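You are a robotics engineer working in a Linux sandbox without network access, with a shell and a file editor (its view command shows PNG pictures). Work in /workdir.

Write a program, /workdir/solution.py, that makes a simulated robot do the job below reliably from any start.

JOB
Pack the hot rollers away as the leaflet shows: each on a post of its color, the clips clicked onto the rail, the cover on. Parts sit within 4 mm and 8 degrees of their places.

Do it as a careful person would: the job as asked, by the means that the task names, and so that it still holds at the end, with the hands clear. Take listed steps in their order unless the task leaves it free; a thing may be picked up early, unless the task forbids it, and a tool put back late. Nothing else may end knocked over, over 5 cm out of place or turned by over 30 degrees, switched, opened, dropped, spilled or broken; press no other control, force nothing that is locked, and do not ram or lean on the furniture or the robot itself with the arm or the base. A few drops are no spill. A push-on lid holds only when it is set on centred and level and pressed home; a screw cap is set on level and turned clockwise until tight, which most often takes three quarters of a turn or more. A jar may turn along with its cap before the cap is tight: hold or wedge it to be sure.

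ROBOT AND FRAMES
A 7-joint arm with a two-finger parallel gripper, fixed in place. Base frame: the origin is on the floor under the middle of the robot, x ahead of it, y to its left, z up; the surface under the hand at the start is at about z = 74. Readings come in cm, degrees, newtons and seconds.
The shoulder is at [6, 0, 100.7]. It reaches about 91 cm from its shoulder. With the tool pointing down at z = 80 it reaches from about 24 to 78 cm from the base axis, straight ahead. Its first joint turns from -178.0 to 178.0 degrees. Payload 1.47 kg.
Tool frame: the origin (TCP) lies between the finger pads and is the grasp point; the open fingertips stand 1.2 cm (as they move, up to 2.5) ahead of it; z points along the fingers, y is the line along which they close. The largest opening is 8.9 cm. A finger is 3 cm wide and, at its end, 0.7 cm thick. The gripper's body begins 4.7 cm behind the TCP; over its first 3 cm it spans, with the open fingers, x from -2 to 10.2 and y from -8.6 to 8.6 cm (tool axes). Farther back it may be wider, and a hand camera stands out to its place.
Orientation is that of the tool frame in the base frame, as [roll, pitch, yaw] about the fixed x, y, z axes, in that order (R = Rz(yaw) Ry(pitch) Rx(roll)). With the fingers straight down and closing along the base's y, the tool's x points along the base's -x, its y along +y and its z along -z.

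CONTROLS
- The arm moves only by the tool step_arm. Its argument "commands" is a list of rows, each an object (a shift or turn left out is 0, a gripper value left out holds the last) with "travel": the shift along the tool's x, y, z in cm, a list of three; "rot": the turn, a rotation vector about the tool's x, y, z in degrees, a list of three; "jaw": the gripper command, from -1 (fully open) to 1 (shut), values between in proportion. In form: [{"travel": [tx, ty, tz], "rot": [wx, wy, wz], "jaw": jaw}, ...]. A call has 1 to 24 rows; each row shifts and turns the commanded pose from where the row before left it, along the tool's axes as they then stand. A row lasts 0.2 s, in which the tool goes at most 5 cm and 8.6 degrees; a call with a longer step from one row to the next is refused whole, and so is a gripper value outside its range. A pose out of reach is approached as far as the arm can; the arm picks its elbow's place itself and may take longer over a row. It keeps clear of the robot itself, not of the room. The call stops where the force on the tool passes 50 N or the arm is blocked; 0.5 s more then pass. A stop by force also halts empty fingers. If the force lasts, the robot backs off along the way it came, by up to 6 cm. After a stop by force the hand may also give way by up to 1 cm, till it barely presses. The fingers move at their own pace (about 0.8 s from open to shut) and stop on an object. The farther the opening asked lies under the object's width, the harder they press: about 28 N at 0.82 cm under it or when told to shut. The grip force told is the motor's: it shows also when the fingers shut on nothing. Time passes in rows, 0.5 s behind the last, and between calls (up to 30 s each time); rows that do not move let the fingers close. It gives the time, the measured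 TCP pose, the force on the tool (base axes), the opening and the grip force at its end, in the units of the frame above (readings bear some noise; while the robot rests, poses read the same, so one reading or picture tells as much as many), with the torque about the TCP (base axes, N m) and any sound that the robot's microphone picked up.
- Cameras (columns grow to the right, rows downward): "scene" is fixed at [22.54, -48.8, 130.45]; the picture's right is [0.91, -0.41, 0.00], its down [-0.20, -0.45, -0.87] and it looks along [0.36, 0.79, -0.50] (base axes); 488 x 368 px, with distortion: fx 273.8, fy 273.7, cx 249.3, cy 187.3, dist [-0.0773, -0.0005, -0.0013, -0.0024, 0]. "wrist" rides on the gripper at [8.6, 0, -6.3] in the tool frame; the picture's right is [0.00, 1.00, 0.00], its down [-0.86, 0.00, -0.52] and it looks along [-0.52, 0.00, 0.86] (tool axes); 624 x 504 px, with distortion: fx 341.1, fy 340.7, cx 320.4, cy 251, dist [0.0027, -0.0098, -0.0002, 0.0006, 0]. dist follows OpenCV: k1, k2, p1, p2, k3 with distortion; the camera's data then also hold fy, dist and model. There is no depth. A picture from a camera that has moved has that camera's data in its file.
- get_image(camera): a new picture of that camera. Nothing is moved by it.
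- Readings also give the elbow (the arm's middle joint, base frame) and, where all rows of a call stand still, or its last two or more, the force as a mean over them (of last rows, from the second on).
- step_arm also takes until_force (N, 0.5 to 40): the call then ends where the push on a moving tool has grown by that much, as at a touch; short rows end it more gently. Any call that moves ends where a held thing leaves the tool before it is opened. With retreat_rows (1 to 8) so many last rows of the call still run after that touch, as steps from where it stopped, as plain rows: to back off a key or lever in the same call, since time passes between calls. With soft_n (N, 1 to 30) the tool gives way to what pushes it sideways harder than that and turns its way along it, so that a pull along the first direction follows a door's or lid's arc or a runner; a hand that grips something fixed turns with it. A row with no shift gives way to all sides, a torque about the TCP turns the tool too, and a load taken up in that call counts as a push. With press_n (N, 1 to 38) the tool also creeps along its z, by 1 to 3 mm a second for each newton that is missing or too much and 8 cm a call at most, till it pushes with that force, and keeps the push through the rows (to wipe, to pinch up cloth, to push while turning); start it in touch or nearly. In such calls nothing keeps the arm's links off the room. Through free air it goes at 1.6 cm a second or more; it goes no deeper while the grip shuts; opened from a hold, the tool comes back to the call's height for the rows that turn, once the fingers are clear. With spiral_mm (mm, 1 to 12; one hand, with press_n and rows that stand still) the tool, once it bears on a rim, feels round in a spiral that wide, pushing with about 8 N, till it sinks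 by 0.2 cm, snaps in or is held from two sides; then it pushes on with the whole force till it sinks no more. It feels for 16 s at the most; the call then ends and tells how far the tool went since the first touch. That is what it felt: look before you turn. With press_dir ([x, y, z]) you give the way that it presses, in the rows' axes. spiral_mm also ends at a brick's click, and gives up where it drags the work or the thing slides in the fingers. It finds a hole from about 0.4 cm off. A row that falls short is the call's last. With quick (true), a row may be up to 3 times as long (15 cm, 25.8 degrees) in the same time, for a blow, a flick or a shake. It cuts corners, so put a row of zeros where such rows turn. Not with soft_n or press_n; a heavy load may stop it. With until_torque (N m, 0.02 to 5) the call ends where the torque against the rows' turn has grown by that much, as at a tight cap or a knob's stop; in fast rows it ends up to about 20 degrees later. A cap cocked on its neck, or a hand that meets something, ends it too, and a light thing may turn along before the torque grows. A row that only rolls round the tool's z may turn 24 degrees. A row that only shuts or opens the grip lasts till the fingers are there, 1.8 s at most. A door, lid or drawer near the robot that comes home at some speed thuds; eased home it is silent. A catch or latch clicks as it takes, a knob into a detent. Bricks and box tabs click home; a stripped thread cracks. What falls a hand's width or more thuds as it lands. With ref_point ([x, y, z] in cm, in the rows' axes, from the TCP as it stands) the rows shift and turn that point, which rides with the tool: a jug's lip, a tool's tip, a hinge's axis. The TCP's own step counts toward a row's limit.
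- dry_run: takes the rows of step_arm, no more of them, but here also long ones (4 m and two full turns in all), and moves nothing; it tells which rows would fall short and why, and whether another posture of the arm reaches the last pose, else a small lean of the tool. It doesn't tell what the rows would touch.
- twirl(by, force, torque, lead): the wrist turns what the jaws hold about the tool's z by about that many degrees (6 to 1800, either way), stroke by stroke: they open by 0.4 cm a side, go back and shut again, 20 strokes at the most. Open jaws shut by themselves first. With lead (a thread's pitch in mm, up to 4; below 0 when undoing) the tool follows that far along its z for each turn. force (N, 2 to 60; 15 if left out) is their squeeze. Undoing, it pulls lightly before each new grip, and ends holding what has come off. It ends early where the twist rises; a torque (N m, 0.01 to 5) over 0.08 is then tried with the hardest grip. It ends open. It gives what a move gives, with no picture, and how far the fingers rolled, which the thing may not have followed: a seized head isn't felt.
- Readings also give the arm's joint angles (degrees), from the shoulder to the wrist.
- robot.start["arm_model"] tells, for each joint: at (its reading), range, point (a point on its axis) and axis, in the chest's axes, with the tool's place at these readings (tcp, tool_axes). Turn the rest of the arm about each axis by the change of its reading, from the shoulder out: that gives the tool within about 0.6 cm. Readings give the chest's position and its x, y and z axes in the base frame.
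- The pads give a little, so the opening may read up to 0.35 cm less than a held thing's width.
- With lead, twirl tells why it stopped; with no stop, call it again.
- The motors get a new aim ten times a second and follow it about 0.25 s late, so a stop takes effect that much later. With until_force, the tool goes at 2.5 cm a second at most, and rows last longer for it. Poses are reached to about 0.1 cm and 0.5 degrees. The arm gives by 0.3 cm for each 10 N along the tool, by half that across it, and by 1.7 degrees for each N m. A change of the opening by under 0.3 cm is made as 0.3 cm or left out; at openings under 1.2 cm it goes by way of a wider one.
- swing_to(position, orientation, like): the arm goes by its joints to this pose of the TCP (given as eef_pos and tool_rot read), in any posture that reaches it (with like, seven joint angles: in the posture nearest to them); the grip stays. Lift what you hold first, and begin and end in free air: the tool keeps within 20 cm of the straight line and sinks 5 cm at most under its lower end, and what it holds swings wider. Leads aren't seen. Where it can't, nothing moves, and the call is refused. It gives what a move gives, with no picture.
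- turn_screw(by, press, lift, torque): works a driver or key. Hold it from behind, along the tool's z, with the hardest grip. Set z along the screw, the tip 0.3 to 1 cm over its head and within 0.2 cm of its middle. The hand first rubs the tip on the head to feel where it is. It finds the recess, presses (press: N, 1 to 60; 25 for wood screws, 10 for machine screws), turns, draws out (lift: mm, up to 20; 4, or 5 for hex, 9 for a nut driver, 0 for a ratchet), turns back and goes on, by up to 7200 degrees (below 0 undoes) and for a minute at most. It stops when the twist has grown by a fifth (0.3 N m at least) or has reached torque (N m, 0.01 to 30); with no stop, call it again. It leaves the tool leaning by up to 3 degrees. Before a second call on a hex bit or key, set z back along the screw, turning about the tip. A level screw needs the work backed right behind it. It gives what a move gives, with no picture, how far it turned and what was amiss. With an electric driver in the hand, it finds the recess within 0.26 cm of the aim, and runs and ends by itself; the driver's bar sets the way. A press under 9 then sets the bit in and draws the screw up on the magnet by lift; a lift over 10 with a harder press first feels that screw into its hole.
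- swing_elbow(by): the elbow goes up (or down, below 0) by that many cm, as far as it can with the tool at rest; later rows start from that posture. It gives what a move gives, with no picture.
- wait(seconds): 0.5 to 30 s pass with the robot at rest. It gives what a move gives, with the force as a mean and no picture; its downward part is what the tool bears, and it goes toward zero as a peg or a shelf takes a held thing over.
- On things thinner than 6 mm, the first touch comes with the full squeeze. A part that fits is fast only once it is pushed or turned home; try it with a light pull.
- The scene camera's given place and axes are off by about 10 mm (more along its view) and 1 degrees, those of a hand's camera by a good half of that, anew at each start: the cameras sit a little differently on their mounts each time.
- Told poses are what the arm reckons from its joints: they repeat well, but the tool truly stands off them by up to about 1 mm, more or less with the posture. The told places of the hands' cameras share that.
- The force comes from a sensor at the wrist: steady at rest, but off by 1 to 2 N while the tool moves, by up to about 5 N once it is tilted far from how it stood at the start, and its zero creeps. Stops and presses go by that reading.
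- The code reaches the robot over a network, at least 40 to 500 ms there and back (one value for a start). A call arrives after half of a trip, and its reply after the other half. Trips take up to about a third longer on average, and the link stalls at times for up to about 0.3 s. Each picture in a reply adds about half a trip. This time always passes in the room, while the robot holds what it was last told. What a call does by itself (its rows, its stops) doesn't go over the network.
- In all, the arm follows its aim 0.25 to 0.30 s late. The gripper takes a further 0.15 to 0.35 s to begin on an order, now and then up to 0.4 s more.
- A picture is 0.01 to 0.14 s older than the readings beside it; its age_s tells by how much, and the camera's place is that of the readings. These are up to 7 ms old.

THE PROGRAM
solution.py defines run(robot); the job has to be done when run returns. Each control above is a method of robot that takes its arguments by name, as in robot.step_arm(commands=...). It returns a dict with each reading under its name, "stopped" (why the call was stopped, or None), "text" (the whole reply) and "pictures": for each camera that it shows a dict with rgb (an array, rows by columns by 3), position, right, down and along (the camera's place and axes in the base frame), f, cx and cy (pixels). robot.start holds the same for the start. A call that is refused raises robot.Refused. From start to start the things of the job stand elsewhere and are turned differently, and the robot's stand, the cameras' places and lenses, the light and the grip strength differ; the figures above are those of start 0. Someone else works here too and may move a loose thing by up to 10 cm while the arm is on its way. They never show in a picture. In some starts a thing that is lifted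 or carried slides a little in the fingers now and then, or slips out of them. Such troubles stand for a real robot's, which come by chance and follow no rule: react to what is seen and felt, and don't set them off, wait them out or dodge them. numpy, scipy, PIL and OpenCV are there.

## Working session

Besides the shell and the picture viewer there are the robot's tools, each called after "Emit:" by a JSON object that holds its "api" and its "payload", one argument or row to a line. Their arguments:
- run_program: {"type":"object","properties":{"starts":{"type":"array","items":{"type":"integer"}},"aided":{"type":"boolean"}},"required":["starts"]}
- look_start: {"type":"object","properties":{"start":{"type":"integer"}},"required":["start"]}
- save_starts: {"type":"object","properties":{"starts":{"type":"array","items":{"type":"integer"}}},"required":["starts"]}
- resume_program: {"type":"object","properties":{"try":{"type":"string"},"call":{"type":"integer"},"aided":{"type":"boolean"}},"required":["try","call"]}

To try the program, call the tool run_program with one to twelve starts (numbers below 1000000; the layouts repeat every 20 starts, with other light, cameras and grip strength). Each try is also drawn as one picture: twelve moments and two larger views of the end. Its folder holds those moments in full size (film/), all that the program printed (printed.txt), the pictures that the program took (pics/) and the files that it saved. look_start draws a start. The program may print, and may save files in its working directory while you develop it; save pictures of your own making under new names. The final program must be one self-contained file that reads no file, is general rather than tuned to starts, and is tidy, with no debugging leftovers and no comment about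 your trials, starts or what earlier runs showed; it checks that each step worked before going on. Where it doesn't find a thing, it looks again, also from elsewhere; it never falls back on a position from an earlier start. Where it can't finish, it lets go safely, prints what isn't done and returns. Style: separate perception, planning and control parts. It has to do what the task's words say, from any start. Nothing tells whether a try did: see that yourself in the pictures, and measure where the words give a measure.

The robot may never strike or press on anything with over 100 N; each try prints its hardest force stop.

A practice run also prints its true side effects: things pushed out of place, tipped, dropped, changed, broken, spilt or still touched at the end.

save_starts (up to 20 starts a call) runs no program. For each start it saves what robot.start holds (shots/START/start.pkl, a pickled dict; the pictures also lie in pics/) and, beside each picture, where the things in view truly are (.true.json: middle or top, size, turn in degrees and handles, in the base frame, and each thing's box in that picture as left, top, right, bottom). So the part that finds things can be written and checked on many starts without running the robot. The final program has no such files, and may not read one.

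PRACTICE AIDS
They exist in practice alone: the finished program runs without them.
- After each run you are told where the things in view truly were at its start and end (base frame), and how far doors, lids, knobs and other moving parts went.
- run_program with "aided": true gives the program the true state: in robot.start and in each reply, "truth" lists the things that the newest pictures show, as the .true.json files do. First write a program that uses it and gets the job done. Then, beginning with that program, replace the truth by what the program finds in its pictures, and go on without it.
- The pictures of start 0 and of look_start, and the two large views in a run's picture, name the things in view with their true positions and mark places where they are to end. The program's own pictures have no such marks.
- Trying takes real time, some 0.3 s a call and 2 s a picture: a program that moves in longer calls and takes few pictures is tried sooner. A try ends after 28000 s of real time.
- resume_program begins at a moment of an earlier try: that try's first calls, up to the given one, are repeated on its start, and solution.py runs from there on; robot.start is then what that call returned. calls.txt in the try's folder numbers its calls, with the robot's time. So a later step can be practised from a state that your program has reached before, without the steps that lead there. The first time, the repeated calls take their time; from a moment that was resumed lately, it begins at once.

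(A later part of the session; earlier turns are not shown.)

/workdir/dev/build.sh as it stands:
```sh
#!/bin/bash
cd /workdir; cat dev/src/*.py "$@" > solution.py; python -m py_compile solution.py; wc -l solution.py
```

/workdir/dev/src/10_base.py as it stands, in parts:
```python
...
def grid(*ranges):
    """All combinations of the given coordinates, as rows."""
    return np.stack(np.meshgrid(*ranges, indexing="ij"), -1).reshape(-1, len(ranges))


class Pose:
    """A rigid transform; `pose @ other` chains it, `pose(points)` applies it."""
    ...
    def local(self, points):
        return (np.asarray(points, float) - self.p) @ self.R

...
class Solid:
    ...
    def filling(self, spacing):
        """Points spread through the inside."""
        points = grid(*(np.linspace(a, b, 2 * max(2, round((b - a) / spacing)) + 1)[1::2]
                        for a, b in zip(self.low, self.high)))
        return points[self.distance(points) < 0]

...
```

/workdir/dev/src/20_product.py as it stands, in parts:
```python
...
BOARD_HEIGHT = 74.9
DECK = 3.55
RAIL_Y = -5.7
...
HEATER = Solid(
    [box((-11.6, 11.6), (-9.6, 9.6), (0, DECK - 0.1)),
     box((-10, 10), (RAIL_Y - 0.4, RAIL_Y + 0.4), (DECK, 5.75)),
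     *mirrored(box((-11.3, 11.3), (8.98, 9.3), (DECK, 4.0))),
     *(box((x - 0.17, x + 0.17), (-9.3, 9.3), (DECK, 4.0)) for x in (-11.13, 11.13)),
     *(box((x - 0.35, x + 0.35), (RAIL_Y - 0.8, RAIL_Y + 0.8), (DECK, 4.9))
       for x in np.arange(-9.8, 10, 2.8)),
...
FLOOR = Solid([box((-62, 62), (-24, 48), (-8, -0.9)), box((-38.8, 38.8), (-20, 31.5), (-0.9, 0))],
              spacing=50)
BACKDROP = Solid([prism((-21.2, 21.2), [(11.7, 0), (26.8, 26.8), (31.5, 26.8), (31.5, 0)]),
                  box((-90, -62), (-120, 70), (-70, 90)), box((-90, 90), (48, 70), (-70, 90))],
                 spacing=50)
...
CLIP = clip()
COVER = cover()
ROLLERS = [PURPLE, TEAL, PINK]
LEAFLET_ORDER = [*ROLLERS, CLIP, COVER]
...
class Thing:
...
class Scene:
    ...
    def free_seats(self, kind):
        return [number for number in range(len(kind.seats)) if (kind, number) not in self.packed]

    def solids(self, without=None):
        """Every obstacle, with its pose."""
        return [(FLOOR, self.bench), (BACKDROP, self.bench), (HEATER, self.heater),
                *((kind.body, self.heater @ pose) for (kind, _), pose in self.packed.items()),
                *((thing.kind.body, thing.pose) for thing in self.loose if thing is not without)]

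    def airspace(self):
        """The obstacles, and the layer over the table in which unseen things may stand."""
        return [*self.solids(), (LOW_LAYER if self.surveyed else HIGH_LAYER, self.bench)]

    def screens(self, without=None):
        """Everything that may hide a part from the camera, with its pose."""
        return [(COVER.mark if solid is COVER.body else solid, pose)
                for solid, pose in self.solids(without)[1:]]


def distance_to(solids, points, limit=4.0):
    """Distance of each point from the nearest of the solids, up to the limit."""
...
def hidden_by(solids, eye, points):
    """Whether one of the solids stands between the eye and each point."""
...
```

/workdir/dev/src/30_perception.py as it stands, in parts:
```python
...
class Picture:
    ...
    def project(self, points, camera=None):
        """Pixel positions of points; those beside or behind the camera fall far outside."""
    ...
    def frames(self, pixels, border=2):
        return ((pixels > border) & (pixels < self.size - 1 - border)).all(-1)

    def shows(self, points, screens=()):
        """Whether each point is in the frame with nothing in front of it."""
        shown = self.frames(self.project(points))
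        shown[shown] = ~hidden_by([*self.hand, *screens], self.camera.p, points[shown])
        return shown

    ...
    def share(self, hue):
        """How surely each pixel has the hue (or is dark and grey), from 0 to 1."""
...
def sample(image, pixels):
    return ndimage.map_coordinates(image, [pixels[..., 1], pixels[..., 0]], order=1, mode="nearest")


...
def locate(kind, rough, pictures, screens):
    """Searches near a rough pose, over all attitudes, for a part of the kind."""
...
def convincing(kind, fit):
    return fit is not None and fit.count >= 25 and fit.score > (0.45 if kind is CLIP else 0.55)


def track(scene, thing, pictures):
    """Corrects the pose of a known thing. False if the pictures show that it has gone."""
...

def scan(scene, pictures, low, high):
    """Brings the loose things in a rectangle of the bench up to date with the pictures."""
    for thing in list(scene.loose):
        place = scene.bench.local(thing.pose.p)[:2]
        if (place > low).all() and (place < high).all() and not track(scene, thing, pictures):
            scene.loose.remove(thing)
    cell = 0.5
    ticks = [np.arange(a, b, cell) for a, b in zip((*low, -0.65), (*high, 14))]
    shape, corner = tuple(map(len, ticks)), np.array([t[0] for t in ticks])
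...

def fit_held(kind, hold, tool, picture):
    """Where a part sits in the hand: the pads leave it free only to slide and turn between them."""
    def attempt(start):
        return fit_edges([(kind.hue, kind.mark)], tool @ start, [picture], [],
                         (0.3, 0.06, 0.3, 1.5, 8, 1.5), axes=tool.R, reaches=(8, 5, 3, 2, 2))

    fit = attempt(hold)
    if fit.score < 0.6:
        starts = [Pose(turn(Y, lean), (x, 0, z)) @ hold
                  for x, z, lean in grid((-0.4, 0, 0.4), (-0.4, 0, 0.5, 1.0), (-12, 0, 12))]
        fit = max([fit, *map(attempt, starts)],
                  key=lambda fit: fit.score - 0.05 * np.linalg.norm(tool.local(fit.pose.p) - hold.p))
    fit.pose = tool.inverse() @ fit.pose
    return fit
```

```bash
cd /workdir; cat dev/src/*.py "$@" > solution.py; python -m py_compile solution.py; wc -l solution.py
EOF
chmod +x dev/build.sh
cat > dev/dbg.py <<'EOF'


# ---- debug wrapper (development only) ----
import pickle as _pk, time as _tm, traceback as _tb, os as _os
np.set_printoptions(suppress=True, precision=2, linewidth=200)
_LOG = open('log.txt', 'w'); _S = dict(n=0, calls=0, truth=[], job=None, clock=0, t0=_tm.time(), rec=0)
_os.makedirs('d', exist_ok=True)
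def _log(*a): print('[%d %.0fs]' % (_S['calls'], _S['clock']), *a, file=_LOG, flush=True)
_NAMES = {'purple roller': 'large purple roller', 'teal roller': 'medium teal roller', 'pink roller': 'small pink roller', 'clip': 'claw clip', 'cover': 'clear cover'}
def _desc(kind, pose, truth=None):
    p = pose((0, 0, -3.65)) if kind is COVER else pose.p
    s = '%s %s tilt%.0f' % (kind.name[:6], p, angle(pose.R[:, 2], Z))
    c = [t for t in (truth or _S['truth']) if t['name'] == _NAMES[kind.name]]
    if c:
        t = min(c, key=lambda t: np.linalg.norm(p - t['centre'])); s += ' err%s T%s' % (p - t['centre'], t['tilt'])
    return s
class _Robot:
    def __init__(s, r): s._r = r; s.start = r.start; s.Refused = r.Refused
    def __getattr__(s, name):
        f = getattr(s._r, name)
        def g(**k):
            _S['calls'] += 1
            try: r = f(**k)
            except s.Refused as e: _log('REFUSED', name, e); raise
            if name == 'get_image':
                if 'truth' in r: _S['truth'] = r['truth']
                _S['n'] += 1; sh = r['pictures'][k['camera']]; sh['_n'] = _S['n']
                _pk.dump((dict(sh, rgb=cv2.imencode('.png', np.ascontiguousarray(sh['rgb']))[1]), r.get('truth')), open('d/p%03d.pkl' % _S['n'], 'wb'))
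            else:
                _S['clock'] = r['clock']
                extra = {a: b for a, b in r.items() if a in ('heard', 'stops so far') or 'reach' in a}
                if name == 'step_arm' and (k.get('until_force') or 'jaw' in k['commands'][0]) or r['stopped'] or extra:
                    _log('   ', name, k.get('until_force', ''), np.array(r['eef_pos']), 'F', np.array(r['force']), 'w', r['width'], (r['stopped'] or '')[:60], extra or '')
                if name == 'swing_to':
                    dq = np.abs(np.array(r['joint angles']) - k['like'])
                    if dq.max() > 15: _log('    posture off', np.round(k['like']), np.round(r['joint angles']))
            return r
        return g
def _P(p): return (p.R, p.p)
def _snap(tag, pictures, **more):
    j = _S['job']; sc = j.scene; _S['rec'] += 1
    d = dict(tag=tag, pics=[(p.n, p.state) for p in pictures], mount=_P(j.mount), joints=j.arm.joints, tool=_P(j.arm.pose), opening=j.arm.opening, **more)
    if sc: d.update(bench=_P(sc.bench), heater=_P(sc.heater), loose=[(t.kind.name, _P(t.pose)) for t in sc.loose], packed=[(k.name, n, _P(p)) for (k, n), p in sc.packed.items()])
    _pk.dump(d, open('d/r%03d_%s.pkl' % (_S['rec'], tag), 'wb')); return 'r%03d' % _S['rec']
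def _wrap(owner, name, before=None, after=None):
    f = getattr(owner, name) if owner else globals()[name]
    def g(*a, **k):
        b = before(*a, **k) if before else None; t = _tm.process_time()
        r = f(*a, **k)
        if after: after(r, b, _tm.process_time() - t, *a, **k)
        return r
    setattr(owner, name, g) if owner else globals().__setitem__(name, g)
def _look(r, b, dt, j, past_load=False):
    r.n = _S['n']; r.truth = _S['truth']; r.state = (_P(j.arm.pose), j.arm.opening, (j.load.kind.name, _P(j.load.hold)) if j.load else None)
_wrap(Job, 'look', after=_look)
_wrap(None, 'calibrate', lambda ps: _snap('cal', ps), lambda r, b, dt, ps: _log(b, 'calibrate', r and (r[0].p, Pose().rotation_to(r[0]), r[1].p, np.degrees(np.arctan2(r[1].R[1, 0], r[1].R[0, 0])).round(2)), '%.1fs' % dt))
def _scan(r, b, dt, sc, ps, low, high):
    truth = [t for p in ps for t in p.truth]; new = [t for t in sc.loose if t not in b[1]]; gone = [t for t in b[1] if t not in sc.loose]
    _log(b[0], 'scan %.1fs' % dt, 'loose', [sum(t.kind is k for t in sc.loose) for k in LEAFLET_ORDER], 'gone', [_desc(t.kind, t.pose) for t in gone])
    for t in new: _log('      new', _desc(t.kind, t.pose, truth))
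_wrap(None, 'scan', lambda sc, ps, low, high: (_snap('scan', ps, low=low, high=high), list(sc.loose)), _scan)
_wrap(Job, 'inspect', after=lambda r, b, dt, j, t: _log('inspect', bool(r), _desc(t.kind, t.pose)))
def _transfer(r, b, dt, pl, t, joints, aims=None):
    if pl is _S['job'].planner: _log(b, 'transfer %.1fs' % dt, r and ('aim', r[1], 'w', r[0].grip.width, 'lean', round(angle(r[0].grip.pose.R[:, 2], -Z)), 'tilt', round(tilt_of(r[0].hover.pose)), 'open', r[0].opening, r[0].hover.joints.round()))
_wrap(Planner, 'transfer', lambda pl, t, *a, **k: pl is _S['job'].planner and _snap('plan', [], thing=pl.scene.loose.index(t)), _transfer)
def _held(r, b, dt, kind, hold, tool, pic):
    _log(b, 'held p%d %.2f n%d' % (pic.n, r.score, r.count), 'moved', r.pose.p - hold.p, hold.R @ hold.rotation_to(r.pose), _desc(kind, tool @ r.pose), '%.1fs' % dt)
_wrap(None, 'fit_held', lambda kind, hold, tool, pic: _snap('held', [pic], kind=kind.name, hold=_P(hold)), _held)
_wrap(None, 'fit_heater', after=lambda r, b, dt, sc, ps, *a, **k: _log('  heater p%d %.2f n%d' % (ps[-1].n, r.score, r.count), r.pose.p, np.degrees(np.arctan2(r.pose.R[1, 0], r.pose.R[0, 0])).round(2)))
_fit_edges = fit_edges
def fit_edges(*a, **k):
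    _S['fit'] = _fit_edges(*a, **k); return _S['fit']
_wrap(Job, 'is_seated', lambda j, k, s, ps: _snap('seated', ps, kind=k.name, seat=s), lambda r, b, dt, j, k, s, ps: _log(b, 'seated', r, s, '%.2f n%d' % (_S['fit'].score, _S['fit'].count), j.scene.heater.local(_S['fit'].pose.p) - k.seats[s].p, _desc(k, j.scene.heater @ k.seats[s])))
_wrap(None, 'locate', after=lambda r, b, dt, k, *a: _log('        locate', r and ('%.2f n%d' % (r.score, r.count), _desc(k, r.pose)), '%.1fs' % dt))
_wrap(Job, 'insert', lambda j, p, s: _log('insert seat', p.seat, 'shift', s, 'target', (p.pose @ j.load.hold.inverse()).p, 'tilt', round(tilt_of(p.hover.pose))), lambda r, b, dt, *a: _log('insert ->', r))
_wrap(Job, 'set_down', lambda j, p: _log('set down', _desc(j.load.kind, p.pose), 'target', (p.pose @ j.load.hold.inverse()).p, 'tilt', round(tilt_of(p.hover.pose))))
_wrap(Job, 'pick', lambda j, t, p, ps: _log(_snap('pick', ps, thing=j.scene.loose.index(t)), 'pick', (t.pose @ p.offset).p))
_wrap(Job, '__init__', lambda j, r: _S.update(job=j))
_wrap(Job, 'let_go', lambda j: _log('LET GO', _tb.format_exc().strip().split('\n')[-1]))
_run = run
def run(robot):
    _pk.dump({k: v for k, v in robot.start.items()}, open('d/start.pkl', 'wb'))
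    try: _run(_Robot(robot))
    finally: _log('end: pictures', _S['n'], 'real %.0fs' % (_tm.time() - _S['t0']), 'cpu %.0fs' % _tm.process_time())
EOF
cat > dev/only_survey.py <<'EOF'
def _only(self):
    self.find_heater(); self.survey()
    for t in [t for t in self.scene.loose if t.kind in (CLIP, COVER)][:5]:
        if t in self.scene.loose and self.inspect(t): self.planner.transfer(t, self.arm.joints)
Job.run = _only
EOF
dev/build.sh dev/dbg.py dev/only_survey.py
cat > /tmp/t2.py <<'EOF'
exec(open('dev/lib.py').read())
L=pickle.load(open('runs/003_start2/log.pkl','rb'))
def mk(t,mount=Pose()):
    r=[r for tt,r in L if tt==t][0]; s=r['state']; tool=Pose(Rotation.from_euler('xyz',s['tool_rot'],degrees=True).as_matrix(),s['eef_pos'])
    return Picture(r['pictures']['wrist'],mount,[(Hand.at(s['width']).front,tool)])
t=time.time(); m,h=calibrate([mk('h%d'%i) for i in (0,2,4,5,7,9)]); print(m.p,Pose().rotation_to(m),h.p,h.R[:,0],time.time()-t)
ps=[mk(t,m) for t in 'h0 h2 h4 h5 h7 h9 r0 r1 k0 k1 c0'.split()]
sc=Scene(h); f=fit_heater(sc,ps[:3]); print(f.pose.p,f.score,f.count)
_l=locate
def locate(k,*a):
    t=time.time(); r=_l(k,*a); print(k.name,r and (r.pose.p,round(r.score,2),r.count,round(angle(r.pose.R[:,2],Z))),'%.1f'%(time.time()-t)); return r
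t=time.time(); scan(sc,ps,TABLE_LOW,TABLE_HIGH); print(time.time()-t,len(sc.loose))
cv2.imwrite('v/a.png',mont([draw(p,[(t.kind.mark,t.pose,t.kind is CLIP) for t in sc.loose],zoom=1) for p in (ps[0],ps[6],ps[7])]+[(255*np.dstack([p.share(None)]*3)).astype(np.uint8) for p in (ps[0],ps[6],ps[7])],3))
st=pickle.load(open('shots/2/start.pkl','rb')); pl=Planner(Kinematics(st),sc)
for th in sc.loose:
    t=time.time(); r=pl.transfer(th,np.array(st['joint angles'])); print(th.kind.name,th.pose.p,r and ('aim', r[1], 'w', r[0].grip.width, 'lean', round(angle(r[0].grip.pose.R[:, 2], -Z)), 'tilt', round(tilt_of(r[0].hover.pose)), 'open', r[0].opening),'%.1f'%(time.time()-t))
EOF
python /tmp/t2.py
```

```text
1726 solution.py
[ 0.6  -0.03 -0.26] [ 0.87 -0.37  0.03] [ 44.   -19.    74.88] [ 0. -1. -0.] 1.0988717079162598
[ 43.99 -19.    74.89] 0.9835138347893516 587
cover (array([44.55, 15.01, 83.01]), np.float64(0.6), 168, 0) 0.1
cover (array([44.07, 15.94, 85.34]), np.float64(0.26), 169, 0) 0.0
cover (array([42.22, 14.72, 85.3 ]), np.float64(0.3), 168, 0) 0.0
cover (array([46.36, 15.91, 85.08]), np.float64(0.24), 160, 0) 0.0
purple roller (array([ 53.95, -57.54,  77.22]), np.float64(0.3), 161, 72) 0.2
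purple roller (array([ 50.55, -48.29,  77.91]), np.float64(0.9), 272, 1) 0.1
purple roller (array([ 52.83, -56.35,  78.91]), np.float64(0.36), 84, 67) 0.1
purple roller None 0.0
purple roller None 0.0
purple roller None 0.0
teal roller (array([ 45.16, -40.7 ,  77.92]), np.float64(0.88), 288, 1) 0.2
teal roller (array([ 37.36, -41.9 ,  77.92]), np.float64(0.87), 244, 0) 0.1
teal roller (array([ 45.28, -43.66,  78.07]), np.float64(0.13), 123, 61) 0.1
teal roller (array([ 45.97, -43.53,  75.71]), np.float64(0.06), 117, 69) 0.1
teal roller (array([ 44.17, -38.72,  81.22]), np.float64(0.31), 232, 65) 0.1
teal roller (array([ 38.09, -44.78,  76.77]), np.float64(0.02), 111, 53) 0.1
teal roller (array([ 44.74, -39.53,  77.87]), np.float64(0.35), 215, 28) 0.1
pink roller (array([ 58.53, -44.09,  79.38]), np.float64(0.19), 231, 66) 0.2
pink roller (array([ 31.24, -30.16,  77.78]), np.float64(0.32), 250, 27) 0.1
pink roller (array([ 30.17, -30.87,  77.97]), np.float64(0.92), 247, 1) 0.1
pink roller (array([ 55.17, -44.2 ,  80.66]), np.float64(0.23), 252, 66) 0.1
pink roller (array([ 57.85, -44.69,  77.92]), np.float64(0.94), 305, 1) 0.1
pink roller None 0.0
pink roller (array([ 58.21, -46.76,  79.06]), np.float64(0.04), 94, 38) 0.1
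clip (array([ 28.66, -15.71,  75.71]), np.float64(0.7), 717, 90) 0.7
clip (array([ 24.66, -33.87,  75.72]), np.float64(0.86), 515, 90) 0.3
clip (array([ 47.02, -56.13,  75.72]), np.float64(0.79), 686, 90) 0.4
clip (array([ 27.25, -22.1 ,  75.7 ]), np.float64(0.79), 709, 90) 0.4
clip (array([ 24.64, -33.26,  76.92]), np.float64(0.39), 388, 106) 0.3
clip (array([ 58.18, -21.61,  81.9 ]), np.float64(0.47), 655, 74) 0.4
clip (array([ 45.66, -54.76,  76.36]), np.float64(0.42), 617, 67) 0.4
clip (array([ 57.64, -12.26,  79.66]), np.float64(0.51), 559, 40) 0.4
clip (array([ 28.27, -15.69,  76.92]), np.float64(0.29), 506, 32) 0.4
clip (array([ 57.51, -13.26,  79.68]), np.float64(0.43), 549, 75) 0.5
10.509999513626099 11
cover [44.55 15.01 83.01] ('aim', 0, 'w', 1.5, 'lean', 0, 'tilt', 0, 'open', 3.5) 0.1
purple roller [ 50.55 -48.29  77.91] ('aim', 0, 'w', 3.62, 'lean', 0, 'tilt', 1, 'open', 5.62) 0.4
teal roller [ 45.16 -40.7   77.92] ('aim', 0, 'w', 2.92, 'lean', 0, 'tilt', 1, 'open', 4.92) 0.4
teal roller [ 37.36 -41.9   77.92] ('aim', 0, 'w', 2.92, 'lean', 0, 'tilt', 0, 'open', 4.92) 0.3
pink roller [ 30.17 -30.87  77.97] ('aim', 0, 'w', 2.28, 'lean', 0, 'tilt', 1, 'open', 4.279999999999999) 0.2
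pink roller [ 57.85 -44.69  77.92] ('aim', 0, 'w', 2.28, 'lean', 0, 'tilt', 1, 'open', 4.279999999999999) 0.3
clip [ 28.66 -15.71  75.71] ('aim', 2, 'w', 2.2, 'lean', 90, 'tilt', 1, 'open', 4.2) 0.3
clip [ 24.66 -33.87  75.72] ('aim', 2, 'w', 2.2, 'lean', 90, 'tilt', 2, 'open', 2.9000000000000004) 0.3
clip [ 47.02 -56.13  75.72] ('aim', 2, 'w', 2.2, 'lean', 90, 'tilt', 0, 'open', 4.2) 0.2
clip [ 27.25 -22.1   75.7 ] ('aim', 1, 'w', 2.2, 'lean', 60, 'tilt', 30, 'open', 4.2) 0.1
clip [ 58.18 -21.61  81.9 ] ('aim', 2, 'w', 1.8, 'lean', 90, 'tilt', 49, 'open', 3.8) 0.8
```

```bash
cd /workdir; python - <<'EOF'
s=open('dev/src/20_product.py').read()
s=s.replace("DECK = 3.55","DECK = 3.6").replace("(DECK, 5.75)","(DECK, 5.8)").replace("(DECK, 4.0)","(DECK, 4.05)").replace("(DECK, 4.9))","(DECK, 4.95))")
open('dev/src/20_product.py','w').write(s)
s=open('dev/src/30_perception.py').read()
a=s.index("def scan("); b=s.index("def fit_held(")
s=s[:a]+'''class Volume:
    """A block of cells over the bench, and the colours that pictures show at each of them."""

    CELL = 0.5
    PAD = 9

    def __init__(self, scene, pictures, low, high):
        self.scene, self.pictures = scene, pictures
        ticks = [np.arange(a, b, self.CELL) for a, b in zip((*low, -0.65), (*high, 14))]
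        self.shape = tuple(map(len, ticks))
        self.points = scene.bench(grid(*ticks))
        self.votes = {kind.hue: np.zeros(len(self.points), np.float32) for kind in LEAFLET_ORDER}
        for picture in pictures:
            pixels = picture.project(self.points)
            framed = np.flatnonzero(picture.frames(pixels))
            column, row = np.round(pixels[framed]).astype(int).T
            for hue, total in self.votes.items():
                total[framed] += picture.share(hue)[row, column]

    def add_parts(self, kind):
        """Adds to the scene the parts of a kind that account for the cells of its colour."""
        scene = self.scene
        cells = np.flatnonzero(self.votes[kind.hue] > 1.2)
        cells = cells[distance_to([(FLOOR, scene.bench), *scene.screens()], self.points[cells], 0.5) > 0.15]
        points = self.points[cells]
        shares = np.array([sample(picture.share(kind.hue), picture.project(points)) for picture in self.pictures])
        telling = np.array([picture.shows(points, scene.screens()) for picture in self.pictures])
        known = [(other.mark, pose) for other, pose in scene.parts() if other.hue == kind.hue]
        misses = []
        while len(misses) < 6:
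            for row, picture in zip(telling, self.pictures):
                row[row] = ~hidden_by(known, picture.camera.p, 3 * points[row] - 2 * picture.camera.p)
            filled = ((shares * telling).sum(0) / np.maximum(telling.sum(0) + 0.2, 2.3)) ** 2
            rough = self._fullest(kind, cells, filled, misses)
            if rough is None:
                return
            fit = locate(kind, rough, self.pictures, scene.screens())
            if convincing(kind, fit) and scene.could_rest(kind, fit.pose):
                scene.loose.append(Thing(kind, fit.pose))
                known = [(kind.mark, fit.pose)]
            else:
                misses.append(rough.p)
                known = []

    def _fullest(self, kind, cells, filled, misses):
        """The pose in which a part would take in the most colour, away from earlier misses."""
        allowed = filled > 0.2
        for miss in misses:
            allowed &= np.linalg.norm(self.points[cells] - miss, axis=1) > 2
        if kind is COVER:
            allowed &= self.points[cells, 2] > self.scene.bench.p[2] + 7.5
        if not allowed.any():
            return None
        padded = np.array(self.shape) + 2 * self.PAD
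        strides = np.array([padded[1] * padded[2], padded[2], 1])
        places = (np.transpose(np.unravel_index(cells, self.shape)) + self.PAD) @ strides
        volume = np.zeros(padded.prod(), np.float32)
        volume[places] = filled
        attitudes = np.array([np.eye(3), *kind.attitudes[::-(len(kind.attitudes) // 40 + 1)]])
        inside = kind.mark.filling(0.8) @ (self.scene.bench.R.T @ attitudes).transpose(0, 2, 1)
        fullness = np.array([volume[places[allowed, None] + offsets].mean(1)
                             for offsets in np.round(inside / self.CELL).astype(int) @ strides])
        if kind in ROLLERS:
            fullness[0] *= 1.1  # most of them stand
        attitude, cell = np.unravel_index(fullness.argmax(), fullness.shape)
        if fullness.max() > (0.22 if kind is CLIP else 0.3):
            return Pose(attitudes[attitude], self.points[cells[allowed][cell]])


def scan(scene, pictures, low, high):
    """Brings the loose things in a rectangle of the bench up to date with the pictures."""
    for thing in list(scene.loose):
        place = scene.bench.local(thing.pose.p)[:2]
        if (place > low).all() and (place < high).all() and not track(scene, thing, pictures):
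            scene.loose.remove(thing)
    volume = Volume(scene, pictures, low, high)
    for kind in (COVER, *ROLLERS, CLIP):
        if scene.free_seats(kind):
            volume.add_parts(kind)


'''+s[b:]
s=s.replace("(0.45 if kind is CLIP else 0.55)","0.52")
open('dev/src/30_perception.py','w').write(s)
s=open('dev/src/20_product.py').read()
a=s.index("    def solids(self"); b=s.index("    def airspace")
s=s[:a]+'''    def parts(self, without=None):
        """The kind and the pose of each part, packed or loose."""
        return [*((kind, self.heater @ pose) for (kind, _), pose in self.packed.items()),
                *((thing.kind, thing.pose) for thing in self.loose if thing is not without)]

    def solids(self, without=None):
        """Every obstacle, with its pose; the floor comes first."""
        return [(FLOOR, self.bench), (BACKDROP, self.bench), (HEATER, self.heater),
                *((kind.body, pose) for kind, pose in self.parts(without))]

    def could_rest(self, kind, pose):
        """Whether a part at this pose has something under it and cuts into nothing."""
        floor, backdrop, *others = self.solids()
        points = pose(kind.skin)
        return (distance_to([floor, backdrop, *others], points).min() > -0.45
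                and distance_to([floor, *others], points).min() < 0.6)

'''+s[b:]
s=s.replace('''        return [(COVER.mark if solid is COVER.body else solid, pose)
                for solid, pose in self.solids(without)[1:]]''','''        return [(BACKDROP, self.bench), (HEATER, self.heater),
                *((kind.mark, pose) for kind, pose in self.parts(without))]''')
open('dev/src/20_product.py','w').write(s)
EOF
python /tmp/t2.py | sed 's/np.float64//g; s/array//g' | head -36; dev/build.sh dev/dbg.py dev/only_survey.py
```

```text
[ 0.6  -0.03 -0.26] [ 0.87 -0.37  0.03] [ 44.   -19.    74.83] [ 0. -1. -0.] 0.9486544132232666
[ 43.99 -19.    74.85] 0.9824471621534779 588
cover (([44.51, 14.92, 83.06]), (0.81), 169, 0) 0.1
cover (([ 49.21, -47.78,  82.34]), (0.23), 327, 0) 0.1
cover (([ 49.43, -48.59,  82.18]), (0.21), 323, 0) 0.1
cover (([ 48.04, -44.58,  83.31]), (0.17), 310, 0) 0.1
purple roller (([ 53.45, -56.46,  77.64]), (0.25), 149, 69) 0.2
purple roller (([ 50.55, -48.29,  77.91]), (0.9), 275, 1) 0.1
purple roller (([ 52.08, -55.19,  80.42]), (0.34), 145, 72) 0.1
purple roller (([ 54.71, -58.64,  77.64]), (0.35), 115, 68) 0.1
purple roller (([ 52.36, -54.68,  80.45]), (0.36), 136, 72) 0.1
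purple roller (([ 52.75, -57.63,  79.39]), (0.24), 242, 88) 0.1
purple roller (([ 53.22, -56.87,  78.64]), (0.35), 87, 67) 0.0
teal roller (([ 45.16, -40.7 ,  77.92]), (0.89), 284, 1) 0.2
teal roller (([ 37.36, -41.9 ,  77.91]), (0.87), 248, 0) 0.1
pink roller (([ 58.52, -44.1 ,  79.38]), (0.19), 238, 66) 0.2
pink roller (([ 29.79, -32.3 ,  75.19]), (0.31), 256, 53) 0.1
pink roller (([ 30.17, -30.87,  77.98]), (0.92), 250, 1) 0.1
pink roller (([ 55.17, -44.2 ,  80.66]), (0.24), 250, 66) 0.1
pink roller (([ 57.78, -44.65,  77.73]), (0.64), 298, 9) 0.1
pink roller (([ 43.26, -17.12,  80.03]), (0.07), 245, 48) 0.1
clip (([ 47.02, -56.13,  75.73]), (0.79), 685, 90) 0.5
clip (([ 24.66, -33.87,  75.72]), (0.86), 515, 90) 0.3
clip (([ 28.66, -15.71,  75.71]), (0.7), 717, 90) 0.4
clip (([ 27.25, -22.1 ,  75.7 ]), (0.79), 709, 90) 0.4
clip (([ 58.46, -21.53,  81.98]), (0.51), 563, 102) 0.4
clip (([ 58.24, -23.55,  81.08]), (0.52), 600, 80) 0.4
clip (([ 57.77, -13.4 ,  79.17]), (0.45), 518, 80) 0.4
clip (([ 32.07, -46.96,  75.69]), (0.86), 341, 89) 0.2
clip (([ 57.63, -12.24,  79.67]), (0.51), 562, 40) 0.4
clip (([ 57.6 , -22.6 ,  82.31]), (0.48), 652, 75) 0.4
clip (([68.15,  3.45, 76.41]), (0.35), 319, 144) 0.2
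10.093282461166382 11
cover [44.51 14.92 83.06] ('aim', 0, 'w', 1.5, 'lean', 0, 'tilt', 0, 'open', 3.5) 0.1
purple roller [ 50.55 -48.29  77.91] ('aim', 0, 'w', 3.62, 'lean', 0, 'tilt', 1, 'open', 5.62) 0.3
teal roller [ 45.16 -40.7   77.92] ('aim', 0, 'w', 2.92, 'lean', 0, 'tilt', 1, 'open', 4.92) 0.3
1758 solution.py
```

View /workdir/v/a.png

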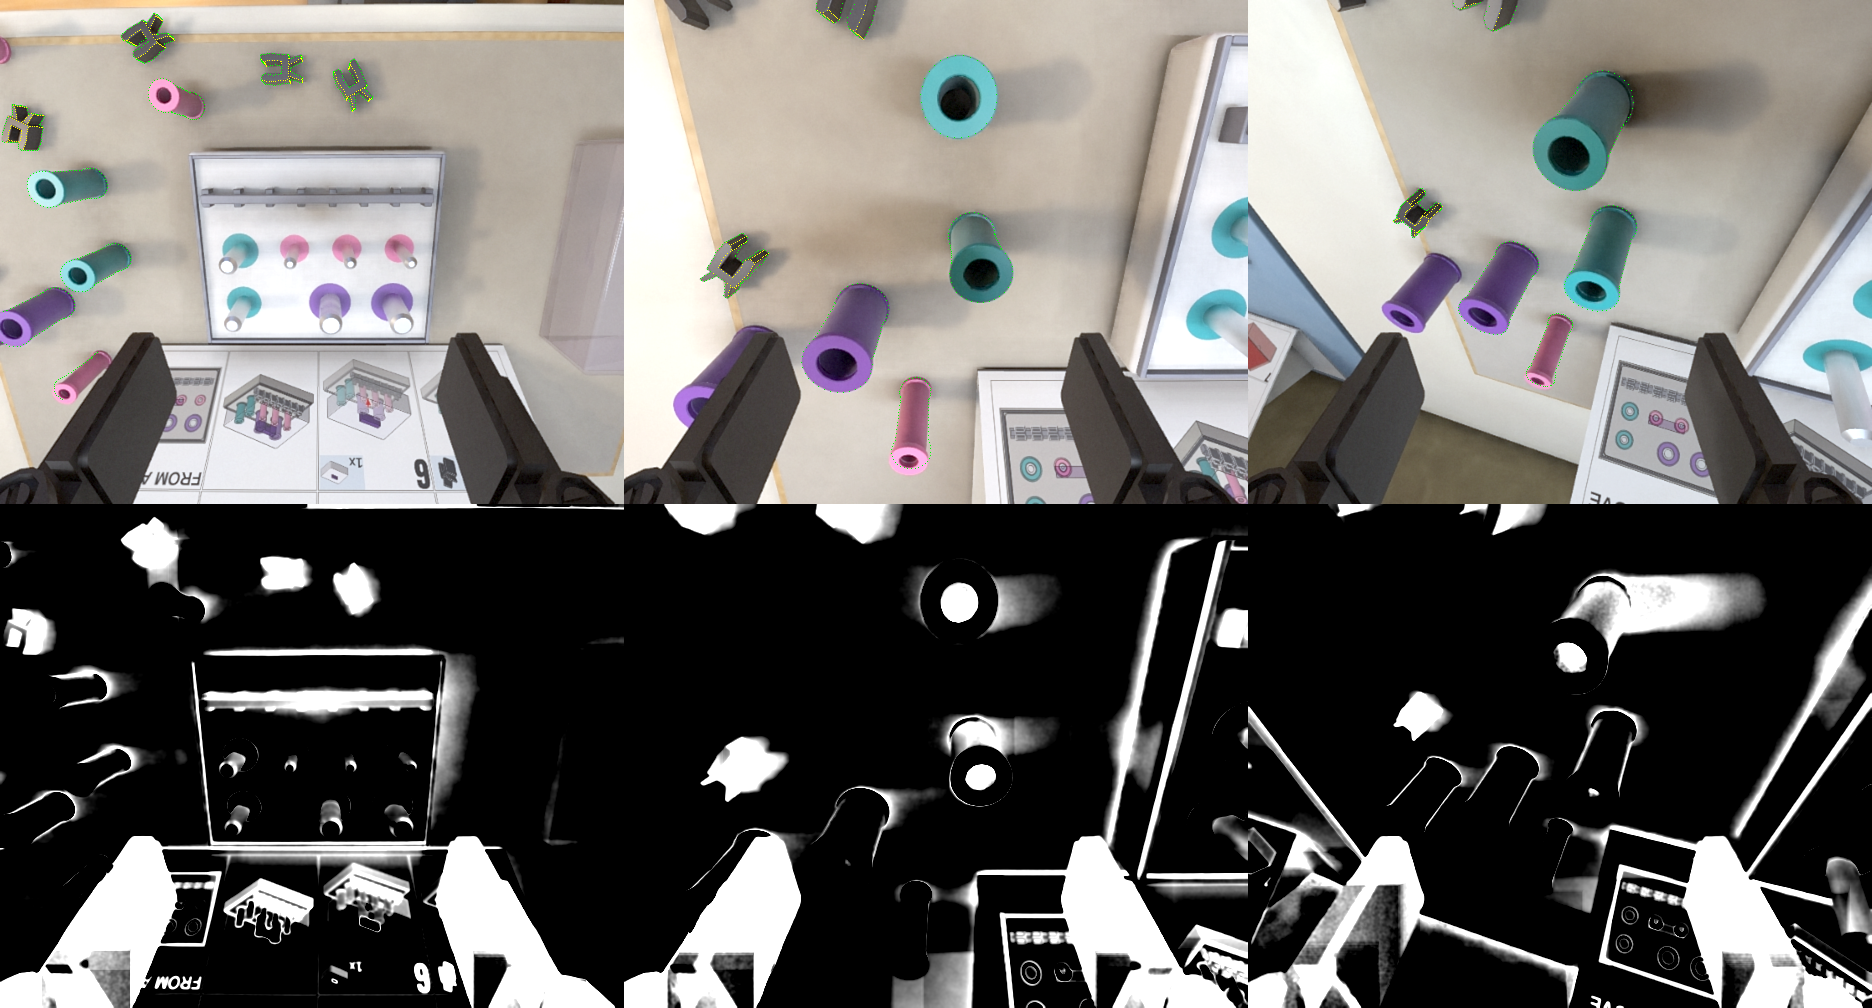

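Emit:
{"api": "run_program", "payload": {
  "starts": [0,12,10,17],
  "aided": true
}}

```text
start 0: the program ran to its end; ended at 137 s after 71 calls; force stops 0; side effects: none; picture: runs/009_start0/film.png
truly, at the start (base frame, cm): large purple roller middle [68.7, 2.6, 78.0], turned -112.0 degrees; large purple roller middle [44.7, 11.6, 78.0], turned -42.0 degrees; medium teal roller middle [59.8, -6.6, 75.4], turned 0.0 degrees; medium teal roller middle [59.7, 13.5, 78.0], turned 48.0 degrees; small pink roller middle [34.9, 9.9, 78.0], turned 155.0 degrees; small pink roller middle [67.4, 12.3, 78.0], turned -180.0 degrees; small pink roller middle [53.1, 17.8, 78.0], turned -150.0 degrees; clear cover middle [47.2, 67.0, 79.8], turned 42.0 degrees; claw clip middle [33.4, 33.3, 75.6], turned 180.0 degrees; claw clip middle [37.5, 30.1, 75.8], turned 20.0 degrees; claw clip middle [49.1, -4.3, 75.4], turned -112.0 degrees; claw clip middle [49.0, 1.0, 75.8], turned -19.0 degrees; claw clip middle [61.7, 4.9, 75.8], turned -108.0 degrees; claw clip middle [32.7, 15.1, 75.3], turned 180.0 degrees; claw clip middle [38.2, 22.9, 75.8], turned 149.0 degrees
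truly, at the end (base frame, cm): large purple roller middle [68.7, 2.6, 78.0], turned -112.0 degrees; large purple roller middle [44.7, 11.6, 78.0], turned -42.0 degrees; medium teal roller middle [59.8, -6.6, 75.4], turned 0.0 degrees; medium teal roller middle [59.7, 13.5, 78.0], turned 48.0 degrees; small pink roller middle [34.9, 9.9, 78.0], turned 155.0 degrees; small pink roller middle [67.4, 12.3, 78.0], turned -180.0 degrees; small pink roller middle [53.1, 17.8, 78.0], turned -150.0 degrees; clear cover middle [47.2, 67.0, 79.8], turned 42.0 degrees; claw clip middle [33.4, 33.3, 75.6], turned 180.0 degrees; claw clip middle [37.5, 30.1, 75.8], turned 20.0 degrees; claw clip middle [49.1, -4.3, 75.4], turned -112.0 degrees; claw clip middle [49.0, 1.0, 75.8], turned -19.0 degrees; claw clip middle [61.7, 4.9, 75.8], turned -108.0 degrees; claw clip middle [32.7, 15.1, 75.3], turned 180.0 degrees; claw clip middle [38.2, 22.9, 75.8], turned 149.0 degrees; roller heater middle [54.0, 36.0, 79.1], turned -90.0 degrees
truly, parts that move: red mailer left inner wall turns from 90 (shut) to 0 (open) degrees: 0 at the start, 0 to 0 on the way, 0 at the end
The rollers and clips are packed and the cover is on.

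start 12: the simulator could not run this start; take another

start 10: the simulator could not run this start; take another

start 17: the simulator could not run this start; take another
```

```bash
cd /workdir; free -m; ls runs; ls runs/01[0-2]* 2>/dev/null | head -20; grep -v "step_arm" runs/009_start0/log.txt | cut -c1-170 | head -120
```

```text
               total        used        free      shared  buff/cache   available
Mem:            3984         251        3829          13          55        3733
Swap:              0           0           0
002_start2
003_start2
004_start0
005_start2
006_start2
007_start2
008_start14
009_start0
009_start10
009_start12
009_start17
[4 5s]   heater p1 0.98 n194 [54.37 36.43 74.9 ] -90.21
[16 28s] r001 calibrate (array([ 0.  , -0.3 , -0.13]), array([ 0.18, -0.22, -0.63]), array([54.16, 35.94, 74.95]), np.float64(-89.59)) 0.9s
[22 38s]   heater p9 0.99 n604 [54.14 35.96 74.94] -89.62
[38 62s]         locate ('0.67 n171', 'cover [47.76 66.55 80.4 ] tilt0 err[ 0.56 -0.45  0.6 ] T0') 0.1s
[38 62s]         locate ('0.26 n288', 'cover [45.62 12.94 77.96] tilt0 err[ -1.58 -54.06  -1.84] T0') 0.1s
[38 62s]         locate ('0.24 n310', 'cover [45.34 13.11 77.81] tilt0 err[ -1.86 -53.89  -1.99] T0') 0.1s
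[38 62s]         locate ('0.22 n342', 'cover [67.84  4.1  77.49] tilt0 err[ 20.64 -62.9   -2.31] T0') 0.1s
[38 62s]         locate ('0.16 n335', 'cover [46.34 10.   79.71] tilt0 err[ -0.86 -57.    -0.09] T0') 0.1s
[38 62s]         locate ('0.18 n343', 'cover [68.18  3.54 78.74] tilt0 err[ 20.98 -63.46  -1.06] T0') 0.1s
[38 62s]         locate ('0.86 n243', 'purple [44.79 11.47 77.99] tilt0 err[ 0.09 -0.13 -0.01] T0') 0.2s
[38 62s]         locate ('0.92 n265', 'purple [68.8   2.56 77.92] tilt0 err[ 0.1  -0.04 -0.08] T0') 0.1s
[38 62s]         locate ('0.87 n236', 'teal r [59.7  13.44 78.09] tilt0 err[-0.   -0.06  0.09] T0') 0.2s
[38 62s]         locate ('0.40 n263', 'teal r [59.33 -6.92 76.08] tilt63 err[-0.47 -0.32  0.68] T90') 0.1s
[38 62s]         locate ('0.48 n266', 'teal r [60.28 -6.36 75.93] tilt81 err[0.48 0.24 0.53] T90') 0.1s
[38 62s]         locate ('0.40 n241', 'teal r [60.98 -9.12 73.7 ] tilt33 err[ 1.18 -2.52 -1.7 ] T90') 0.1s
[38 62s]         locate ('0.17 n279', 'teal r [59.4  -6.7  76.66] tilt83 err[-0.4  -0.1   1.26] T90') 0.1s
[38 62s]         locate ('0.17 n270', 'teal r [58.76 -3.45 76.59] tilt62 err[-1.04  3.15  1.19] T90') 0.1s
[38 62s]         locate ('0.16 n258', 'teal r [60.33 -9.06 76.25] tilt83 err[ 0.53 -2.46  0.85] T90') 0.1s
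[38 62s]         locate ('0.23 n264', 'pink r [66.57 11.73 79.61] tilt59 err[-0.83 -0.57  1.61] T0') 0.2s
[38 62s]         locate ('0.33 n263', 'pink r [54.24 18.15 77.79] tilt24 err[ 1.14  0.35 -0.21] T0') 0.1s
[38 62s]         locate ('0.52 n260', 'pink r [34.34  8.99 77.8 ] tilt19 err[-0.56 -0.91 -0.2 ] T0') 0.1s
[38 62s]         locate ('0.20 n263', 'pink r [35.74 11.03 80.07] tilt55 err[0.84 1.13 2.07] T0') 0.1s
[38 62s]         locate ('0.35 n242', 'pink r [66.8  12.64 80.92] tilt58 err[-0.6   0.34  2.92] T0') 0.1s
[38 62s]         locate ('0.43 n246', 'pink r [67.36 12.38 76.1 ] tilt19 err[-0.04  0.08 -1.9 ] T0') 0.1s
[38 62s]         locate ('0.76 n710', 'clip [37.59 30.03 75.71] tilt91 err[ 0.09 -0.07 -0.09] T90') 0.6s
[38 62s]         locate ('0.76 n675', 'clip [49.19 -4.44 75.24] tilt91 err[ 0.09 -0.14 -0.16] T93') 0.4s
[38 62s]         locate ('0.64 n709', 'clip [33.5  33.23 75.61] tilt119 err[ 0.1  -0.07  0.01] T119') 0.4s
[38 62s]         locate ('0.75 n650', 'clip [32.84 15.   75.13] tilt75 err[ 0.14 -0.1  -0.17] T75') 0.4s
[38 62s]         locate ('0.76 n728', 'clip [38.35 22.8  75.7 ] tilt89 err[ 0.15 -0.1  -0.1 ] T90') 0.5s
[38 62s]         locate ('0.69 n713', 'clip [49.09  0.93 75.77] tilt90 err[ 0.09 -0.07 -0.03] T90') 0.4s
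[38 62s]         locate ('0.58 n491', 'clip [67.9  31.74 81.35] tilt56 err[ 6.2  26.84  5.55] T90') 0.4s
[38 62s]         locate ('0.68 n748', 'clip [61.77  4.87 75.68] tilt90 err[ 0.07 -0.03 -0.12] T90') 0.4s
[38 62s]         locate ('0.56 n407', 'clip [66.56 32.97 83.08] tilt114 err[ 4.86 28.07  7.28] T90') 0.3s
[38 62s]         locate ('0.38 n456', 'clip [67.94 41.59 79.26] tilt50 err[30.44 11.49  3.46] T90') 0.3s
[38 62s]         locate ('0.60 n316', 'clip [68.49 33.34 81.63] tilt68 err[ 6.79 28.44  5.83] T90') 0.2s
[38 62s]         locate ('0.41 n466', 'clip [37.19 31.37 75.39] tilt61 err[-0.31  1.27 -0.41] T90') 0.4s
[38 62s]         locate ('0.42 n505', 'clip [66.57 41.95 80.73] tilt81 err[29.07 11.85  4.93] T90') 0.3s
[38 62s] r002 scan 12.5s loose [2, 1, 0, 7, 1] gone []
[38 62s]       new cover [47.76 66.55 80.4 ] tilt0 err[ 0.56 -0.45  0.6 ] T0
[38 62s]       new purple [44.79 11.47 77.99] tilt0 err[ 0.09 -0.13 -0.01] T0
[38 62s]       new purple [68.8   2.56 77.92] tilt0 err[ 0.1  -0.04 -0.08] T0
[38 62s]       new teal r [59.7  13.44 78.09] tilt0 err[-0.   -0.06  0.09] T0
[38 62s]       new clip [37.59 30.03 75.71] tilt91 err[ 0.09 -0.07 -0.09] T90
[38 62s]       new clip [49.19 -4.44 75.24] tilt91 err[ 0.09 -0.14 -0.16] T93
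[38 62s]       new clip [33.5  33.23 75.61] tilt119 err[ 0.1  -0.07  0.01] T119
[38 62s]       new clip [32.84 15.   75.13] tilt75 err[ 0.14 -0.1  -0.17] T75
[38 62s]       new clip [38.35 22.8  75.7 ] tilt89 err[ 0.15 -0.1  -0.1 ] T90
[38 62s]       new clip [49.09  0.93 75.77] tilt90 err[ 0.09 -0.07 -0.03] T90
[38 62s]       new clip [61.77  4.87 75.68] tilt90 err[ 0.07 -0.03 -0.12] T90
[44 84s]         locate ('0.24 n256', 'cover [48.24 66.13 79.94] tilt0 err[ 1.04 -0.87  0.14] T0') 0.1s
[44 84s]         locate ('0.43 n255', 'cover [47.54 66.52 80.  ] tilt0 err[ 0.34 -0.48  0.2 ] T0') 0.1s
[44 84s]         locate ('0.24 n259', 'cover [48.31 66.63 79.34] tilt0 err[ 1.11 -0.37 -0.46] T0') 0.1s
[44 84s]         locate ('0.22 n256', 'cover [48.85 67.82 80.78] tilt0 err[1.65 0.82 0.98] T0') 0.1s
[44 84s]         locate ('0.11 n257', 'cover [45.77 64.57 79.45] tilt0 err[-1.43 -2.43 -0.35] T0') 0.1s
[44 84s]         locate ('0.14 n257', 'cover [50.62 68.74 79.4 ] tilt0 err[ 3.42  1.74 -0.4 ] T0') 0.1s
[44 84s]         locate ('0.39 n257', 'cover [47.41 66.32 80.89] tilt0 err[ 0.21 -0.68  1.09] T0') 0.1s
[44 84s]         locate ('0.25 n220', 'purple [47.69 66.56 83.2 ] tilt59 err[ 2.99 54.96  5.2 ] T0') 0.1s
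[44 84s]         locate ('0.08 n221', 'purple [46.49 64.72 84.06] tilt89 err[ 1.79 53.12  6.06] T0') 0.1s
[44 84s]         locate ('0.15 n221', 'purple [48.87 68.47 81.52] tilt45 err[ 4.17 56.87  3.52] T0') 0.1s
[44 84s]         locate ('0.11 n219', 'purple [45.59 67.56 80.59] tilt70 err[ 0.89 55.96  2.59] T0') 0.1s
[44 84s]         locate ('0.13 n218', 'purple [47.35 67.32 85.74] tilt85 err[ 2.65 55.72  7.74] T0') 0.1s
[44 84s]         locate ('0.07 n218', 'purple [48.17 68.75 84.86] tilt89 err[ 3.47 57.15  6.86] T0') 0.1s
[44 84s] r003 scan 0.9s loose [2, 1, 0, 7, 0] gone []
[44 84s] inspect False cover [47.76 66.55 80.4 ] tilt0 err[ 0.56 -0.45  0.6 ] T0
[51 94s]         locate ('0.77 n539', 'clip [37.57 30.12 75.71] tilt90 err[ 0.07  0.02 -0.09] T90') 0.3s
[51 94s]         locate ('0.33 n335', 'clip [38.71 23.69 75.23] tilt82 err[ 0.51  0.79 -0.57] T90') 0.3s
[51 94s]         locate ('0.28 n438', 'clip [45.81 37.75 82.3 ] tilt77 err[8.31 7.65 6.5 ] T90') 0.3s
[51 94s]         locate ('0.35 n342', 'clip [36.44 31.08 75.57] tilt92 err[-1.06  0.98 -0.23] T90') 0.3s
[51 94s]         locate ('0.22 n447', 'clip [43.37 31.4  85.43] tilt88 err[5.87 1.3  9.63] T90') 0.3s
[51 94s]         locate ('0.25 n481', 'clip [45.66 34.6  83.84] tilt85 err[8.16 4.5  8.04] T90') 0.3s
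[51 94s]         locate ('0.29 n509', 'clip [46.82 36.36 82.01] tilt87 err[9.32 6.26 6.21] T90') 0.3s
[51 94s] r004 scan 2.0s loose [2, 1, 0, 7, 0] gone []
[51 94s] inspect True clip [37.57 30.12 75.71] tilt90 err[ 0.07  0.02 -0.09] T90
[51 94s] r005 transfer 0.4s ('aim', 2, 'w', 2.2, 'lean', 90, 'tilt', 1, 'open', 4.2, array([ 43.,   3.,   0., 134.,   2.,  42.,  24.]))
[52 100s]     posture off [ -4.   2.   0. 127.  -2.  54. 147.] [ 16.   2. -21. 127.  -1.  54. 146.]
[57 107s]         locate ('0.72 n542', 'clip [49.18 -4.38 75.35] tilt92 err[ 0.08 -0.08 -0.05] T93') 0.3s
[57 107s]         locate ('0.27 n184', 'teal r [59.8  -6.36 75.74] tilt67 err[0.   0.24 0.34] T90') 0.1s
[57 107s]         locate ('0.15 n149', 'teal r [59.86 -4.69 75.35] tilt42 err[ 0.06  1.91 -0.05] T90') 0.1s
[57 107s]         locate ('0.21 n109', 'teal r [60.51 -9.23 73.92] tilt33 err[ 0.71 -2.63 -1.48] T90') 0.1s
[57 107s]         locate ('0.12 n188', 'teal r [59.81 -5.84 76.52] tilt70 err[0.01 0.76 1.12] T90') 0.1s
[57 107s]         locate ('0.15 n138', 'teal r [60.01 -8.31 77.89] tilt22 err[ 0.21 -1.71  2.49] T90') 0.1s
[57 107s]         locate ('0.28 n142', 'teal r [61.41 -6.42 74.48] tilt83 err[ 1.61  0.18 -0.92] T90') 0.1s
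[57 107s]         locate ('0.40 n243', 'clip [35.33  1.2  83.14] tilt96 err[-13.67   0.2    7.34] T90') 0.2s
[57 107s]         locate ('0.37 n233', 'clip [37.94 -0.17 84.25] tilt68 err[-11.06  -1.17   8.45] T90') 0.2s
[57 107s]         locate ('0.22 n457', 'clip [48.77  0.39 87.97] tilt105 err[-0.23 -0.61 12.17] T90') 0.3s
[57 107s]         locate ('0.23 n306', 'clip [38.61 -1.84 83.37] tilt93 err[-10.39  -2.84   7.57] T90') 0.2s
[57 107s]         locate ('0.34 n245', 'clip [36.   -5.65 82.12] tilt157 err[-13.1   -1.35   6.72] T93') 0.2s
[57 107s]         locate None 0.0s
[57 107s] r006 scan 1.8s loose [2, 1, 0, 7, 0] gone []
[57 107s] inspect True clip [49.18 -4.38 75.35] tilt92 err[ 0.08 -0.08 -0.05] T93
[57 107s] r007 transfer 0.1s None
[64 122s]         locate ('0.72 n558', 'clip [33.44 33.31 75.59] tilt119 err[ 0.04  0.01 -0.01] T119') 0.3s
[64 122s]         locate ('0.41 n300', 'clip [46.3  33.73 81.07] tilt85 err[8.8  3.63 5.27] T90') 0.2s
[64 122s]         locate ('0.33 n346', 'clip [45.76 35.35 81.53] tilt108 err[8.26 5.25 5.73] T90') 0.2s
[64 122s]         locate ('0.32 n282', 'clip [45.41 32.57 82.37] tilt46 err[7.91 2.47 6.57] T90') 0.2s
[64 122s]         locate ('0.27 n459', 'clip [37.08 32.   75.94] tilt90 err[-0.42  1.9   0.14] T90') 0.3s
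[64 122s]         locate ('0.46 n177', 'clip [44.81 34.02 76.23] tilt91 err[7.31 3.92 0.43] T90') 0.3s
[64 122s]         locate None 0.0s
[64 122s] r008 scan 1.7s loose [2, 1, 0, 7, 0] gone []
[64 122s] inspect True clip [33.44 33.31 75.59] tilt119 err[ 0.04  0.01 -0.01] T119
[64 122s] r009 transfer 0.1s ('aim', 1, 'w', 2.2, 'lean', 60, 'tilt', 59, 'open', 4.2, array([ 77.,   6.,   0., 146., -83.,  59., -27.]))
[71 137s]         locate ('0.70 n544', 'clip [32.79 15.1  75.21] tilt76 err[ 0.09 -0.   -0.09] T75') 0.3s
[71 137s]         locate ('0.18 n225', 'pink r [35.44 10.81 77.29] tilt53 err[ 0.54  0.91 -0.71] T0') 0.1s
[71 137s]         locate ('0.19 n194', 'pink r [34.64  9.32 78.43] tilt15 err[-0.26 -0.58  0.43] T0') 0.1s
[71 137s]         locate ('0.38 n207', 'pink r [34.51  9.68 76.95] tilt16 err[-0.39 -0.22 -1.05] T0') 0.1s
[71 137s]         locate ('0.10 n207', 'pink r [35.64  9.54 81.15] tilt32 err[ 0.74 -0.36  3.15] T0') 0.1s
[71 137s]         locate ('0.12 n220', 'pink r [36.26 11.6  78.75] tilt25 err[1.36 1.7  0.75] T0') 0.1s
[71 137s]         locate ('0.08 n205', 'pink r [32.92  8.6  77.25] tilt25 err[-1.98 -1.3  -0.75] T0') 0.1s
[71 137s]         locate ('0.34 n467', 'clip [33.87 12.72 77.88] tilt48 err[ 1.17 -2.38  2.58] T75') 0.3s
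[71 137s]         locate ('0.25 n254', 'clip [37.82 12.19 89.01] tilt81 err[ 5.12 -2.91 13.71] T75') 0.2s
[71 137s]         locate ('0.25 n513', 'clip [33.07  9.7  82.07] tilt108 err[ 0.37 -5.4   6.77] T75') 0.3s
[71 137s]         locate ('0.19 n316', 'clip [37.74 10.37 88.53] tilt106 err[ 5.04 -4.73 13.23] T75') 0.2s
[71 137s]         locate ('0.39 n369', 'clip [33.11 16.24 75.35] tilt89 err[0.41 1.14 0.05] T75') 0.3s
[71 137s]         locate ('0.37 n430', 'clip [34.15 13.44 75.53] tilt88 err[ 1.45 -1.66  0.23] T75') 0.3s
[71 137s] r010 scan 2.6s loose [2, 1, 0, 7, 0] gone []
[71 137s] inspect True clip [32.78 15.1  75.21] tilt76 err[ 0.08  0.   -0.09] T75
[71 137s] r011 transfer 0.2s ('aim', 1, 'w', 2.2, 'lean', 60, 'tilt', 17, 'open', 4.2, array([  20.,  -14.,    0.,  151.,   18.,   53., -155.]))
[71 137s] end: pictures 32 real 130s cpu 30s
```

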